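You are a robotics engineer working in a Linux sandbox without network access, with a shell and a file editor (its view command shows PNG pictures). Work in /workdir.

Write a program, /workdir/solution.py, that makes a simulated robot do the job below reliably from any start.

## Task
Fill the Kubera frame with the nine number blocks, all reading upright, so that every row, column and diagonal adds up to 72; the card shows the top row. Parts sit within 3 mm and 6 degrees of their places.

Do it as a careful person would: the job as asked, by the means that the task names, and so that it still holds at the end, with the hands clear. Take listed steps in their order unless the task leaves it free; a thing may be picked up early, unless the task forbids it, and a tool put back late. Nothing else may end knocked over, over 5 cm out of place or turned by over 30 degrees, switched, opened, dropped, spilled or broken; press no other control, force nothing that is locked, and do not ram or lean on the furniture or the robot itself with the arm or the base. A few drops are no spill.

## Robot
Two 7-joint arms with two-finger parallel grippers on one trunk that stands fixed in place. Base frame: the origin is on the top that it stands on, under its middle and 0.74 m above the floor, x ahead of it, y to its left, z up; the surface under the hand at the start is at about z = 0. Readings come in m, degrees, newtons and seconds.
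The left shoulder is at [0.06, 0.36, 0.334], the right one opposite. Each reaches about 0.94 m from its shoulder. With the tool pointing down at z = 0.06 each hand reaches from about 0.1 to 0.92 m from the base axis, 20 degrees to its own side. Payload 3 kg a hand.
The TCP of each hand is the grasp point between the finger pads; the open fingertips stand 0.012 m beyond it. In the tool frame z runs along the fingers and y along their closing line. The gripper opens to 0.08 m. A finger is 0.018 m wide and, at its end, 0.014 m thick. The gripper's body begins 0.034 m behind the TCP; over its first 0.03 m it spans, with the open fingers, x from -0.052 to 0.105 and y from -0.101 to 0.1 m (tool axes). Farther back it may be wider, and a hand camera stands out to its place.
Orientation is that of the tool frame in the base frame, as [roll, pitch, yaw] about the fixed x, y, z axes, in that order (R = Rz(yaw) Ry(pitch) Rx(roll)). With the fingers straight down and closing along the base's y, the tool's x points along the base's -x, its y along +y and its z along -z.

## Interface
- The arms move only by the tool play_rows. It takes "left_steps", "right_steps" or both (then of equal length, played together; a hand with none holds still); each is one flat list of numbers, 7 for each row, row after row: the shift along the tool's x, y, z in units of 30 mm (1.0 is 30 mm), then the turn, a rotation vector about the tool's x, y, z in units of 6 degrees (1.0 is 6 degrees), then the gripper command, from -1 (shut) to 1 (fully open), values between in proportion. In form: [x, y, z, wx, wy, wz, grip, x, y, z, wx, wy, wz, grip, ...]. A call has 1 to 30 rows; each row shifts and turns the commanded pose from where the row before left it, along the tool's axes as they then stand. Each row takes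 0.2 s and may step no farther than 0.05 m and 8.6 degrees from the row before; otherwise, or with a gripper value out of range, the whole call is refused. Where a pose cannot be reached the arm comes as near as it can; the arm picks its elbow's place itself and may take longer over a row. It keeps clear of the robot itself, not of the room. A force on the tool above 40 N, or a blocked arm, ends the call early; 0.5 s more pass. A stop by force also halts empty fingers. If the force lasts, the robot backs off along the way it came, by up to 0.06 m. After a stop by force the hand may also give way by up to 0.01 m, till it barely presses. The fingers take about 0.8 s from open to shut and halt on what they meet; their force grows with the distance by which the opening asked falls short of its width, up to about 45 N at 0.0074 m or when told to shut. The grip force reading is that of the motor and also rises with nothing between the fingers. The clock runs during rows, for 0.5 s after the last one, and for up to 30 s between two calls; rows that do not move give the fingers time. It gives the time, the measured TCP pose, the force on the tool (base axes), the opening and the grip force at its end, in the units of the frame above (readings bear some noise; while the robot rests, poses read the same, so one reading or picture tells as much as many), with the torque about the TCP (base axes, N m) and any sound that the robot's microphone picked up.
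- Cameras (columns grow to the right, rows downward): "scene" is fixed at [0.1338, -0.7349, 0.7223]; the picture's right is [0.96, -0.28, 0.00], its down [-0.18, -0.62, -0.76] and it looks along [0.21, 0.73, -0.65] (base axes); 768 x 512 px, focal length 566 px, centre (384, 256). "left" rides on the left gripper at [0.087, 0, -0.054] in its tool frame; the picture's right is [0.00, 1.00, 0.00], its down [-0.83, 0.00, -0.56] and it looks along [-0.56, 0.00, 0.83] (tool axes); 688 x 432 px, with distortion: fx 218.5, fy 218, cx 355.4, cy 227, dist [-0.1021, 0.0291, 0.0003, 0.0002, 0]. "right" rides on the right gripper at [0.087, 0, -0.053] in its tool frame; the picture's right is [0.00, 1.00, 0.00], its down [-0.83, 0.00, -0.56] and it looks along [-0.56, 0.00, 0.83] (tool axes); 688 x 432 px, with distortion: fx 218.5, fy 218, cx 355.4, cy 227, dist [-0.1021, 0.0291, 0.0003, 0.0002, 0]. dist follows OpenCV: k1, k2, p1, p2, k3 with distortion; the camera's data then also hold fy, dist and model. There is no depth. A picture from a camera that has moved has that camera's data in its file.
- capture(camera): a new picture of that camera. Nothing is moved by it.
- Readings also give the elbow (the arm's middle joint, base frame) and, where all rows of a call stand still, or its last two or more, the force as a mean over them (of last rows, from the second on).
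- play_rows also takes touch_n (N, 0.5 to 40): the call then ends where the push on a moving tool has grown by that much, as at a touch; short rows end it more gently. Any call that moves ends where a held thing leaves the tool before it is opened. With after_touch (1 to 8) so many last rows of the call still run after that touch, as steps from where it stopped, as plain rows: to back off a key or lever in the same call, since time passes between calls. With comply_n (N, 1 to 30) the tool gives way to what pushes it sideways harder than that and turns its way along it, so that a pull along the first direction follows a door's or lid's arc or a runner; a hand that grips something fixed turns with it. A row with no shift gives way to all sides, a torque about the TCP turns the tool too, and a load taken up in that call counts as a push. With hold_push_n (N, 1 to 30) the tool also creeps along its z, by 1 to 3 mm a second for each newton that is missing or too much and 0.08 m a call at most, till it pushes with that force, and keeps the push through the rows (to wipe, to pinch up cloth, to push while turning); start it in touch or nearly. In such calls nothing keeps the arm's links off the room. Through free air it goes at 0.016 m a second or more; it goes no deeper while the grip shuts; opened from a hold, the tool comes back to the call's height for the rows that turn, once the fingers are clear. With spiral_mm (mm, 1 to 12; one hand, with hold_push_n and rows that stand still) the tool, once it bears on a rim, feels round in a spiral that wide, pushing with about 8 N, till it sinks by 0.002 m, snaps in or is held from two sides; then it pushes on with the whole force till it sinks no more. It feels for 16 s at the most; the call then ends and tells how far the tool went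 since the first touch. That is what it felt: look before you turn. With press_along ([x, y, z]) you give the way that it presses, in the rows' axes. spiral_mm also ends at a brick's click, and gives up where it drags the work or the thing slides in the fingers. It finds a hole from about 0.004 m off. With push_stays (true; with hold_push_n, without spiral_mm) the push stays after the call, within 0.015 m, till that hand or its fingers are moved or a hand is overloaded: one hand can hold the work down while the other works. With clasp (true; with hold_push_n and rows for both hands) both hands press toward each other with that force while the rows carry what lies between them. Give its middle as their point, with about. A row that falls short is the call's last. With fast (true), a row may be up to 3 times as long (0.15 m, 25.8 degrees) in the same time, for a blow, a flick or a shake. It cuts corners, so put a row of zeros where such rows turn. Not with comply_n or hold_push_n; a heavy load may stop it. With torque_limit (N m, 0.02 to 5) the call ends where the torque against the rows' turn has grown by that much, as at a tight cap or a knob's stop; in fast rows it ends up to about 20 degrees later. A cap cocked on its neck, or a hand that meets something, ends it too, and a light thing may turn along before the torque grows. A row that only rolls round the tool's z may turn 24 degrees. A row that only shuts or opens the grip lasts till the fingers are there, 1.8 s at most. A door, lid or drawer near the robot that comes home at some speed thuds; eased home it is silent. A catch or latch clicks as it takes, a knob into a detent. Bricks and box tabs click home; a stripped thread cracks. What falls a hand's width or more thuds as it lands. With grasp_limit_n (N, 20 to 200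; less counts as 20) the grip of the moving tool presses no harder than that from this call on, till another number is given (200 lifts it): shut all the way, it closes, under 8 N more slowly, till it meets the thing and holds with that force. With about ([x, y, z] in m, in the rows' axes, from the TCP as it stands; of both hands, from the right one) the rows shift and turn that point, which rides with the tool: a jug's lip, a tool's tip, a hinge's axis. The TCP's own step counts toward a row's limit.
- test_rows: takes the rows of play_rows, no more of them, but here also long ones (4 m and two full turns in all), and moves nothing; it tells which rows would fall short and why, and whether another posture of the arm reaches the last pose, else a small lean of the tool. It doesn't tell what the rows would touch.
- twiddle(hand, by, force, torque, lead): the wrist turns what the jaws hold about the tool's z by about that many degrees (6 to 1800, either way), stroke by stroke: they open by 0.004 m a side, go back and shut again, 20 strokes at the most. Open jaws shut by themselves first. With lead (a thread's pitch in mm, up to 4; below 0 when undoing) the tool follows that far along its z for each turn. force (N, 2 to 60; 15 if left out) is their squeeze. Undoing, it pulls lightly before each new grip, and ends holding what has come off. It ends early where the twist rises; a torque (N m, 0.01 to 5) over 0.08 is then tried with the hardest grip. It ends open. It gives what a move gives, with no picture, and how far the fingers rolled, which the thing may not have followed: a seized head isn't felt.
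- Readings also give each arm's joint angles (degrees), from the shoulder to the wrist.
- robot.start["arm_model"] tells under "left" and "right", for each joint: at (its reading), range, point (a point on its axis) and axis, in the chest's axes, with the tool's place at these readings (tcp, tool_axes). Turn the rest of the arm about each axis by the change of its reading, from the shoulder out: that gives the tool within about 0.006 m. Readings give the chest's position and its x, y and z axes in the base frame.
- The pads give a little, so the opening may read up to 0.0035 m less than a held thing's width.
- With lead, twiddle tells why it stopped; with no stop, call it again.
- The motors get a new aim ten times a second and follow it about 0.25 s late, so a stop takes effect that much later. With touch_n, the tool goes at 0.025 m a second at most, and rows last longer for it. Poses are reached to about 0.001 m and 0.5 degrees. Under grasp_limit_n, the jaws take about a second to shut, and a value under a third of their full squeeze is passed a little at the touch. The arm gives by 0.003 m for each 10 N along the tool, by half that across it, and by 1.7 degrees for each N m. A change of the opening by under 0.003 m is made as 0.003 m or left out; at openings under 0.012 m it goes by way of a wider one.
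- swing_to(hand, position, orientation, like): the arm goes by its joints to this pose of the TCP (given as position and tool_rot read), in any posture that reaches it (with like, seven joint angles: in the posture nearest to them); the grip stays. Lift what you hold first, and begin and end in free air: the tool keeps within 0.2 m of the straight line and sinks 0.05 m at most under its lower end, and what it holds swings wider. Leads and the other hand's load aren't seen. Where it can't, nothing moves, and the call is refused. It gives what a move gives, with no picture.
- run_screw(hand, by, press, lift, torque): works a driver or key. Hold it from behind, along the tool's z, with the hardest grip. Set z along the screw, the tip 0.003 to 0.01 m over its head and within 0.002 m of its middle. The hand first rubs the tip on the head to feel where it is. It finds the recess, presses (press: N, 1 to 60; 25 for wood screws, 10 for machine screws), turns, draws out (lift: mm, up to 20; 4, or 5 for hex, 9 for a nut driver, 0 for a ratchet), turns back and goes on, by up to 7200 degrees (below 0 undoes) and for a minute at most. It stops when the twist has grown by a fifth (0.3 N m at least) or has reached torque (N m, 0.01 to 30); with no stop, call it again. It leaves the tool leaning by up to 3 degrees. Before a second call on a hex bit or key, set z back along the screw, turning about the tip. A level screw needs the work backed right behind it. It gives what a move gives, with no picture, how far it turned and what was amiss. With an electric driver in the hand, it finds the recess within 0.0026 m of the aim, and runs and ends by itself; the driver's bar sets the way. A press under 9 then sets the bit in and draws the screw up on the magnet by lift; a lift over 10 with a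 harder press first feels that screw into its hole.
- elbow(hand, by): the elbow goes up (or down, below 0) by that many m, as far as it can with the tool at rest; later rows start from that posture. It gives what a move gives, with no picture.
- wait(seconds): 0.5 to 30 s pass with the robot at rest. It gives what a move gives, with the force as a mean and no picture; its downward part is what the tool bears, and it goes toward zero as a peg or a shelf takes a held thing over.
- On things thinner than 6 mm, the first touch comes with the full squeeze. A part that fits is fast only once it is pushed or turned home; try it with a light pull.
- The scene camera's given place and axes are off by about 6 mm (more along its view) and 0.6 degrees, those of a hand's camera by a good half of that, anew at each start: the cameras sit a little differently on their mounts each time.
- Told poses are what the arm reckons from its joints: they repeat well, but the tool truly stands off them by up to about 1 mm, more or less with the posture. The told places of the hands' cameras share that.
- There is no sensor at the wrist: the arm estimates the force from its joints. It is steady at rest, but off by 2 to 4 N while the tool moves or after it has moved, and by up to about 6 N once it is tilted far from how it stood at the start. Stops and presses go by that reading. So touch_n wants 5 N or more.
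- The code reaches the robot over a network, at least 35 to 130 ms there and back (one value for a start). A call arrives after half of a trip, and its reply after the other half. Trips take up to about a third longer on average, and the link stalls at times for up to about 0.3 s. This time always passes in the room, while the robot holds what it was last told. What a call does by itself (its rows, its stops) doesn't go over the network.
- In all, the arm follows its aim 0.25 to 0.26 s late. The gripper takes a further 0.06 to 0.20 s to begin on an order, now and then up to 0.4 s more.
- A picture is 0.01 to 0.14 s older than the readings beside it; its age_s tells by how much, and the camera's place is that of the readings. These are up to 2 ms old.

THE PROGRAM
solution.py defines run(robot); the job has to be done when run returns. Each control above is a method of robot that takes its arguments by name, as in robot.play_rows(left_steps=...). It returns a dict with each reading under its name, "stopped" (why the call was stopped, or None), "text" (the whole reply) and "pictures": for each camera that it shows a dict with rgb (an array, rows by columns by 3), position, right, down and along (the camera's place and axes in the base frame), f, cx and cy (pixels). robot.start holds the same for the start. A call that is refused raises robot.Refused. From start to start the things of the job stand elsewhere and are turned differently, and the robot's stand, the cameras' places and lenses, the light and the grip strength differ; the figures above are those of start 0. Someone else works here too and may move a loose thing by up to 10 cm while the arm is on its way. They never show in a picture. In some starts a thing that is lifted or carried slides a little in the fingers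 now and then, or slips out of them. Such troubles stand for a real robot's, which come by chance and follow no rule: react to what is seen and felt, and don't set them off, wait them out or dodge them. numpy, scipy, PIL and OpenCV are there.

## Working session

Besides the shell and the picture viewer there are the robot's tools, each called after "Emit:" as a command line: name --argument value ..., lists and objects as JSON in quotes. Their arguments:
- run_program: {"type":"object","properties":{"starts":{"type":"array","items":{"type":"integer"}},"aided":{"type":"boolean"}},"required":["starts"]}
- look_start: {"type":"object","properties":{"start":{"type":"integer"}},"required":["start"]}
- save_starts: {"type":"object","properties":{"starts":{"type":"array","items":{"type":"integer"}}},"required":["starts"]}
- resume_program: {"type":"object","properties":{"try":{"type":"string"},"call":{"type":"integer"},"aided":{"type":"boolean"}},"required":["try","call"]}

Start 0 reads:
t: 0.0
left_position: [0.5958, 0.3265, 0.292]
left_tool_rot: [180.0, 0.0, 180.0]
left_wrist_force: [0.0, 0.0, 0.0]
left_torque: [0.0, 0.0, 0.0]
left_opening: 0.08
left_finger_force: 0.0
left_joint angles: [4.8, 0.7, -1.2, 123.9, 0.0, 55.4, 3.6]
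left_elbow: [0.146, 0.3549, 0.6492]
right_position: [0.5186, -0.0861, 0.3412]
right_tool_rot: [180.0, -0.1, -180.0]
right_wrist_force: [0.0, 0.0, 0.0]
right_torque: [0.0, 0.0, 0.0]
right_opening: 0.08
right_finger_force: 0.0
right_joint angles: [25.3, -2.6, 5.5, 120.3, 0.3, 62.4, 30.6]
right_elbow: [0.1179, -0.3239, 0.653]
chest position: [-0.0, -0.0001, 0.3341]
chest axes: [[1.0, 0.0004, 0.0], [-0.0004, 1.0, 0.0], [0.0, 0.0, 1.0]]
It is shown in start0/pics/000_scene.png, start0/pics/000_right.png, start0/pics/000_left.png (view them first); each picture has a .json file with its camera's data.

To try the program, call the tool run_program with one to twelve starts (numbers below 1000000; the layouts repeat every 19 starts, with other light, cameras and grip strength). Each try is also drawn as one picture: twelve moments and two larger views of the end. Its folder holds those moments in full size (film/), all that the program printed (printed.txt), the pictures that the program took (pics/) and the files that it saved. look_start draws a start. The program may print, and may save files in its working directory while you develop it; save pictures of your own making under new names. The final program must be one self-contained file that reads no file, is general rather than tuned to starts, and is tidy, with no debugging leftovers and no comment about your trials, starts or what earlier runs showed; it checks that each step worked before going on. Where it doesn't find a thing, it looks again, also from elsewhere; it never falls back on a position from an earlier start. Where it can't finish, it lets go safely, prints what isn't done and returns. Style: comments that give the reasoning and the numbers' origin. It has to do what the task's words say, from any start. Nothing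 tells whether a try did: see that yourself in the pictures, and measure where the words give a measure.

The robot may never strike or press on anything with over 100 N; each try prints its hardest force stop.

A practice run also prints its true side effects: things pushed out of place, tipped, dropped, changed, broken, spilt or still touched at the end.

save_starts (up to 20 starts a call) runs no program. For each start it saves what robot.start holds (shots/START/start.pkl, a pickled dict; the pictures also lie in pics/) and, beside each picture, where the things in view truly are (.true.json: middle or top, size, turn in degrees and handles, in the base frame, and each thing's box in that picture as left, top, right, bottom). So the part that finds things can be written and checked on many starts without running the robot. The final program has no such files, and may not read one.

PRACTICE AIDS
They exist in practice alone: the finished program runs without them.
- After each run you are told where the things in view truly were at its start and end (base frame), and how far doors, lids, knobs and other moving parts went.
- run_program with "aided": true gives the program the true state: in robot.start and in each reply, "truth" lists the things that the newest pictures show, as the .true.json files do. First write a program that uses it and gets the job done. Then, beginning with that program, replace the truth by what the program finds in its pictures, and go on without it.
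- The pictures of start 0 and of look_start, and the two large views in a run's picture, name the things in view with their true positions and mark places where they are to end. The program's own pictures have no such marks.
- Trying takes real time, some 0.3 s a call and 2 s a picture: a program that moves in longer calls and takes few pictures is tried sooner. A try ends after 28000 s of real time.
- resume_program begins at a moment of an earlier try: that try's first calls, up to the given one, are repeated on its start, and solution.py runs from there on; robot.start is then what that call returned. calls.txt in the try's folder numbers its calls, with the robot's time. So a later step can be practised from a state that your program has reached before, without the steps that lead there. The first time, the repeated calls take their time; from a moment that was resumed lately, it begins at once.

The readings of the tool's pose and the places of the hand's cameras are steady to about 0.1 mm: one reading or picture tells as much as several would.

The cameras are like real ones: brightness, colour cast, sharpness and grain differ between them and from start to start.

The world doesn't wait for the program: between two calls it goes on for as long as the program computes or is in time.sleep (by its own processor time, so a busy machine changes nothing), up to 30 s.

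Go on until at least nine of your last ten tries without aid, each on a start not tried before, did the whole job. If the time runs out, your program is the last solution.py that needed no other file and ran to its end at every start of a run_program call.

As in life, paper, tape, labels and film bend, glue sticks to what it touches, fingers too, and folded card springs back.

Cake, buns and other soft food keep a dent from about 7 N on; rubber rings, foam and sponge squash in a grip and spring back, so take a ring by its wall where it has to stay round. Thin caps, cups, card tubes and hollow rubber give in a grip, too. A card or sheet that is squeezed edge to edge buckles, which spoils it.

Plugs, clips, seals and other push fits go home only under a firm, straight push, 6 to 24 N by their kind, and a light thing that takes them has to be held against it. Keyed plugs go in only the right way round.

```bash
cd /workdir; ls -laR . | head -50; for f in start0/pics/*.json; do echo $f; cat $f; echo; done; nproc; python3 -c "import cv2, scipy, numpy; print(cv2.__version__, scipy.__version__, numpy.__version__)"
```

```text
.:
total 16
drwxr-xr-x  4 agent agent 4096 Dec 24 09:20 .
drwxr-xr-x 22 root  root  4096 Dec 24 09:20 ..
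drwxr-xr-x  2 agent agent 4096 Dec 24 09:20 pics
drwxr-xr-x  3 agent agent 4096 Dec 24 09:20 start0

./pics:
total 8
drwxr-xr-x 2 agent agent 4096 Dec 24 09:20 .
drwxr-xr-x 4 agent agent 4096 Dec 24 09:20 ..

./start0:
total 12
drwxr-xr-x 3 agent agent 4096 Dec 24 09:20 .
drwxr-xr-x 4 agent agent 4096 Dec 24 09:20 ..
drwxr-xr-x 2 agent agent 4096 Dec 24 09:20 pics

./start0/pics:
total 1380
drwxr-xr-x 2 agent agent   4096 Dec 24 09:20 .
drwxr-xr-x 3 agent agent   4096 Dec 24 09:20 ..
-rw-r--r-- 1 agent agent    272 Jan  1  1970 000_left.json
-rw-r--r-- 1 agent agent 439133 Jan  1  1970 000_left.png
-rw-r--r-- 1 agent agent    273 Jan  1  1970 000_right.json
-rw-r--r-- 1 agent agent 389754 Jan  1  1970 000_right.png
-rw-r--r-- 1 agent agent    197 Jan  1  1970 000_scene.json
-rw-r--r-- 1 agent agent 556155 Jan  1  1970 000_scene.png
start0/pics/000_left.json
{"position": [0.5098, 0.3263, 0.3458], "right": [-0.0009, 1.0, 0.0002], "down": [0.8274, 0.0007, 0.5617], "along": [0.5617, 0.0007, -0.8274], "f": 218.5, "cx": 355.4, "cy": 227.0, "fy": 218.0, "dist": [-0.1021, 0.0291, 0.0003, 0.0002, 0], "model": "radial", "age_s": 0.04}
start0/pics/000_right.json
{"position": [0.4318, -0.0862, 0.3949], "right": [-0.0013, 1.0, -0.0003], "down": [0.8278, 0.0013, 0.561], "along": [0.561, 0.0005, -0.8278], "f": 218.5, "cx": 355.4, "cy": 227.0, "fy": 218.0, "dist": [-0.1021, 0.0291, 0.0003, 0.0002, 0], "model": "radial", "age_s": 0.022}
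start0/pics/000_scene.json
{"position": [0.1338, -0.7349, 0.7223], "right": [0.9605, -0.2783, 0.0], "down": [-0.1808, -0.6242, -0.7601], "along": [0.2115, 0.73, -0.6499], "f": 565.9, "cx": 384.0, "cy": 256.0, "age_s": 0.027}
2
4.12.0 1.16.1 2.3.5
```

View /workdir/start0/pics/000_scene.png

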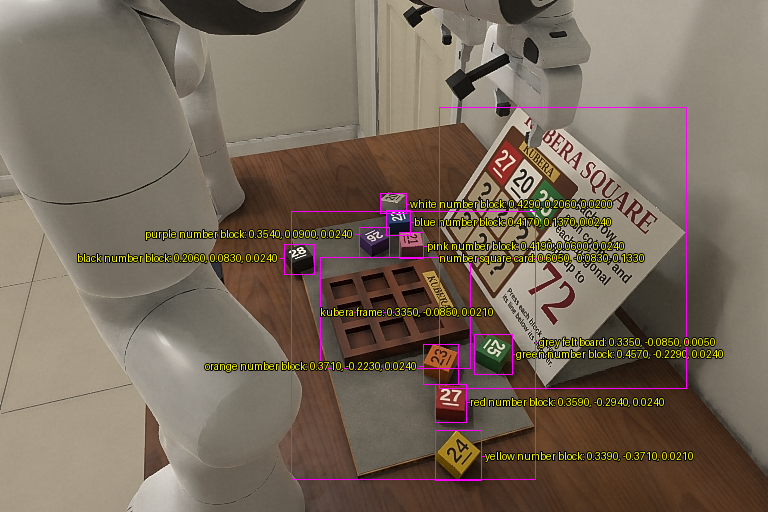

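View /workdir/start0/pics/000_right.png

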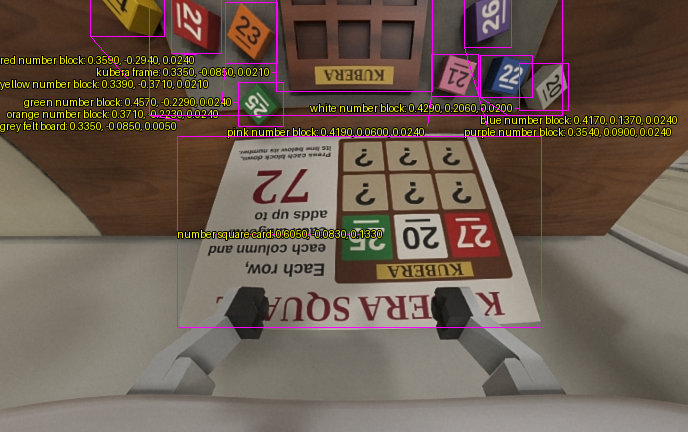

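View /workdir/start0/pics/000_left.png

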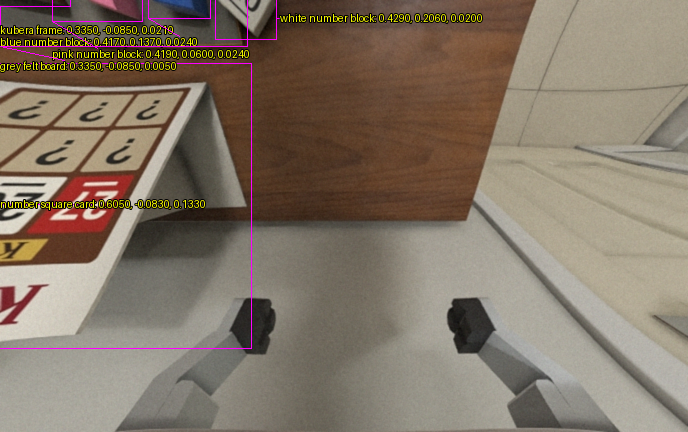

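Emit:
save_starts --starts '[0,1,2,3,4,5,6,7,8,9,10,11,12,13,14,15,16,17,18]'

```text
shots/0: start.pkl, pics/000_scene.true.json, pics/000_right.true.json, pics/000_left.true.json
shots/1: start.pkl, pics/000_scene.true.json, pics/000_right.true.json, pics/000_left.true.json
shots/2: start.pkl, pics/000_scene.true.json, pics/000_right.true.json, pics/000_left.true.json
shots/3: start.pkl, pics/000_scene.true.json, pics/000_right.true.json, pics/000_left.true.json
shots/4: start.pkl, pics/000_scene.true.json, pics/000_right.true.json, pics/000_left.true.json
shots/5: start.pkl, pics/000_scene.true.json, pics/000_right.true.json, pics/000_left.true.json
shots/6: start.pkl, pics/000_scene.true.json, pics/000_right.true.json, pics/000_left.true.json
shots/7: start.pkl, pics/000_scene.true.json, pics/000_right.true.json, pics/000_left.true.json
shots/8: start.pkl, pics/000_scene.true.json, pics/000_right.true.json, pics/000_left.true.json
shots/9: start.pkl, pics/000_scene.true.json, pics/000_right.true.json, pics/000_left.true.json
shots/10: start.pkl, pics/000_scene.true.json, pics/000_right.true.json, pics/000_left.true.json
shots/11: start.pkl, pics/000_scene.true.json, pics/000_right.true.json, pics/000_left.true.json
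shots/12: start.pkl, pics/000_scene.true.json, pics/000_right.true.json, pics/000_left.true.json
shots/13: start.pkl, pics/000_scene.true.json, pics/000_right.true.json, pics/000_left.true.json
shots/14: start.pkl, pics/000_scene.true.json, pics/000_right.true.json, pics/000_left.true.json
shots/15: start.pkl, pics/000_scene.true.json, pics/000_right.true.json, pics/000_left.true.json
shots/16: start.pkl, pics/000_scene.true.json, pics/000_right.true.json, pics/000_left.true.json
shots/17: start.pkl, pics/000_scene.true.json, pics/000_right.true.json, pics/000_left.true.json
shots/18: start.pkl, pics/000_scene.true.json, pics/000_right.true.json, pics/000_left.true.json
```

```bash
cd /workdir; cat shots/0/pics/000_scene.true.json; echo; ls shots/0/pics; python3 -c "
import pickle
d=pickle.load(open('shots/0/start.pkl','rb'))
for k,v in d.items():
    if k!='pictures': print(k,repr(v))
for k,v in d['pictures'].items():
    print(k,{a:(b if a!='rgb' else b.shape) for a,b in v.items()})
"
python3 -c "
from PIL import Image
for n,rng in enumerate([range(0,6),range(6,12),range(12,19)]):
    W=Image.new('RGB',(768*2,512*((len(rng)+1)//2)))
    for i,s in enumerate(rng):
        W.paste(Image.open(f'shots/{s}/pics/000_scene.png'),(768*(i%2),512*(i//2)))
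    W.save(f'pics/m{n}.png')
"; pip list 2>/dev/null; fc-list | head -30
```

```text
{"time_s": 0.0, "things": [{"name": "kubera frame", "centre": [0.335, -0.085, 0.021], "size": [0.184, 0.208, 0.024], "yaw": -90.0, "tilt": 0, "foot_top_z": [0.009, 0.033], "box": [320, 257, 470, 368]}, {"name": "red number block", "centre": [0.359, -0.294, 0.024], "size": [0.041, 0.041, 0.03], "yaw": -24.0, "tilt": 0, "foot_top_z": [0.009, 0.039], "box": [435, 384, 466, 422]}, {"name": "white number block", "centre": [0.429, 0.206, 0.02], "size": [0.041, 0.041, 0.03], "yaw": 47.0, "tilt": 11, "foot_top_z": [0.0, 0.041], "box": [380, 193, 406, 213]}, {"name": "green number block", "centre": [0.457, -0.229, 0.024], "size": [0.041, 0.041, 0.03], "yaw": -143.0, "tilt": 0, "foot_top_z": [0.009, 0.039], "box": [474, 334, 512, 374]}, {"name": "blue number block", "centre": [0.417, 0.137, 0.024], "size": [0.041, 0.041, 0.03], "yaw": 82.0, "tilt": 0, "foot_top_z": [0.009, 0.039], "box": [386, 210, 410, 235]}, {"name": "yellow number block", "centre": [0.339, -0.371, 0.021], "size": [0.041, 0.041, 0.03], "yaw": 30.0, "tilt": 13, "foot_top_z": [0.0, 0.042], "box": [435, 430, 481, 480]}, {"name": "purple number block", "centre": [0.354, 0.09, 0.024], "size": [0.041, 0.041, 0.03], "yaw": -160.0, "tilt": 0, "foot_top_z": [0.009, 0.039], "box": [359, 227, 389, 257]}, {"name": "orange number block", "centre": [0.371, -0.223, 0.024], "size": [0.041, 0.041, 0.03], "yaw": 48.0, "tilt": 0, "foot_top_z": [0.009, 0.039], "box": [423, 344, 458, 384]}, {"name": "black number block", "centre": [0.206, 0.083, 0.024], "size": [0.041, 0.041, 0.03], "yaw": 13.0, "tilt": 0, "foot_top_z": [0.009, 0.039], "box": [284, 244, 314, 274]}, {"name": "pink number block", "centre": [0.419, 0.06, 0.024], "size": [0.041, 0.041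, 0.03], "yaw": -102.0, "tilt": 0, "foot_top_z": [0.009, 0.039], "box": [399, 232, 423, 258]}, {"name": "number square card", "centre": [0.605, -0.083, 0.133], "size": [0.42, 0.193, 0.265], "yaw": -88.0, "tilt": 0, "foot_top_z": [0.0, 0.265], "box": [439, 107, 686, 388]}, {"name": "grey felt board", "centre": [0.335, -0.085, 0.005], "size": [0.54, 0.26, 0.009], "yaw": -90.0, "tilt": 0, "foot_top_z": [0.0, 0.009], "box": [291, 211, 535, 479]}]}
000_left.json
000_left.png
000_left.true.json
000_right.json
000_right.png
000_right.true.json
000_scene.json
000_scene.png
000_scene.true.json
stopped None
text 't: 0.0\nleft_position: [0.5958, 0.3265, 0.292]\nleft_tool_rot: [180.0, 0.0, 180.0]\nleft_wrist_force: [0.0, 0.0, 0.0]\nleft_torque: [0.0, 0.0, 0.0]\nleft_opening: 0.08\nleft_finger_force: 0.0\nleft_joint angles: [4.8, 0.7, -1.2, 123.9, 0.0, 55.4, 3.6]\nleft_elbow: [0.146, 0.3549, 0.6492]\nright_position: [0.5186, -0.0861, 0.3412]\nright_tool_rot: [180.0, -0.1, -180.0]\nright_wrist_force: [0.0, 0.0, 0.0]\nright_torque: [0.0, 0.0, 0.0]\nright_opening: 0.08\nright_finger_force: 0.0\nright_joint angles: [25.3, -2.6, 5.5, 120.3, 0.3, 62.4, 30.6]\nright_elbow: [0.1179, -0.3239, 0.653]\nchest position: [-0.0, -0.0001, 0.3341]\nchest axes: [[1.0, 0.0004, 0.0], [-0.0004, 1.0, 0.0], [0.0, 0.0, 1.0]]'
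t 0.0
left_position [0.5958, 0.3265, 0.292]
left_tool_rot [180.0, 0.0, 180.0]
left_wrist_force [0.0, 0.0, 0.0]
left_torque [0.0, 0.0, 0.0]
left_opening 0.08
left_finger_force 0.0
left_joint angles [4.8, 0.7, -1.2, 123.9, 0.0, 55.4, 3.6]
left_elbow [0.146, 0.3549, 0.6492]
right_position [0.5186, -0.0861, 0.3412]
right_tool_rot [180.0, -0.1, -180.0]
right_wrist_force [0.0, 0.0, 0.0]
right_torque [0.0, 0.0, 0.0]
right_opening 0.08
right_finger_force 0.0
right_joint angles [25.3, -2.6, 5.5, 120.3, 0.3, 62.4, 30.6]
right_elbow [0.1179, -0.3239, 0.653]
chest position [-0.0, -0.0001, 0.3341]
chest axes [[1.0, 0.0004, 0.0], [-0.0004, 1.0, 0.0], [0.0, 0.0, 1.0]]
arm_model {'left': {'at': [4.76, 0.67, -1.18, 123.92, 0.01, 55.43, 3.59], 'range': [[-164.0, 164.0], [-99.0, 99.0], [-164.0, 164.0], [6.0, 174.0], [-164.0, 164.0], [-33.0, 179.0], [-209.0, 119.0]], 'point': [[0.06, 0.36, 0.0], [0.06, 0.36, 0.0], [0.0637, 0.3597, 0.316], [0.146, 0.3545, 0.3151], [0.5083, 0.3319, 0.165], [0.5083, 0.3319, 0.165], [0.5961, 0.3264, 0.058]], 'axis': [[0.0, 0.0, -1.0], [0.083, 0.9965, 0.0], [-0.0116, 0.001, -0.9999], [0.0625, 0.998, 0.0002], [-0.8217, 0.0513, 0.5676], [0.0624, 0.9981, 0.0001], [0.0003, -0.0001, 1.0]], 'slides': [False, False, False, False, False, False, False], 'tcp': [0.596, 0.3264, -0.042], 'tool_axes': [[-1.0, -0.0002, 0.0003], [-0.0002, 1.0, 0.0001], [-0.0003, 0.0001, -1.0]]}, 'right': {'at': [25.29, -2.63, 5.46, 120.26, 0.3, 62.42, 30.58], 'range': [[-164.0, 164.0], [-99.0, 99.0], [-164.0, 164.0], [6.0, 174.0], [-164.0, 164.0], [-33.0, 179.0], [-209.0, 119.0]], 'point': [[0.06, -0.36, 0.0], [0.06, -0.36, 0.0], [0.0469, -0.3662, 0.3157], [0.1177, -0.324, 0.3195], [0.4432, -0.131, 0.2144], [0.4432, -0.131, 0.2144], [0.5188, -0.0862, 0.1073]], 'axis': [[0.0, 0.0, 1.0], [-0.4272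, 0.9041, 0.0], [-0.0415, -0.0196, 0.9989], [-0.5112, 0.8594, -0.0044], [0.7624, 0.4512, -0.4639], [-0.5092, 0.8607, 0.0003], [-0.001, -0.0003, -1.0]], 'slides': [False, False, False, False, False, False, False], 'tcp': [0.5187, -0.0862, 0.0073], 'tool_axes': [[-1.0, -0.0004, 0.001], [-0.0004, 1.0, -0.0003], [-0.001, -0.0003, -1.0]]}}
scene {'position': array([ 0.1338, -0.7349,  0.7223]), 'right': array([ 0.9605, -0.2783,  0.    ]), 'down': array([-0.1808, -0.6242, -0.7601]), 'along': array([ 0.2115,  0.73  , -0.6499]), 'f': 565.9, 'cx': 384.0, 'cy': 256.0, 'age_s': 0.027, 'rgb': (512, 768, 3)}
right {'position': array([ 0.4318, -0.0862,  0.3949]), 'right': array([-1.3e-03,  1.0e+00, -3.0e-04]), 'down': array([0.8278, 0.0013, 0.561 ]), 'along': array([ 5.610e-01,  5.000e-04, -8.278e-01]), 'f': 218.5, 'cx': 355.4, 'cy': 227.0, 'fy': 218.0, 'dist': array([-0.1021,  0.0291,  0.0003,  0.0002,  0.    ]), 'model': 'radial', 'age_s': 0.022, 'rgb': (432, 688, 3)}
left {'position': array([0.5098, 0.3263, 0.3458]), 'right': array([-9.e-04,  1.e+00,  2.e-04]), 'down': array([8.274e-01, 7.000e-04, 5.617e-01]), 'along': array([ 5.617e-01,  7.000e-04, -8.274e-01]), 'f': 218.5, 'cx': 355.4, 'cy': 227.0, 'fy': 218.0, 'dist': array([-0.1021,  0.0291,  0.0003,  0.0002,  0.    ]), 'model': 'radial', 'age_s': 0.04, 'rgb': (432, 688, 3)}bash: fc-list: command not found
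```

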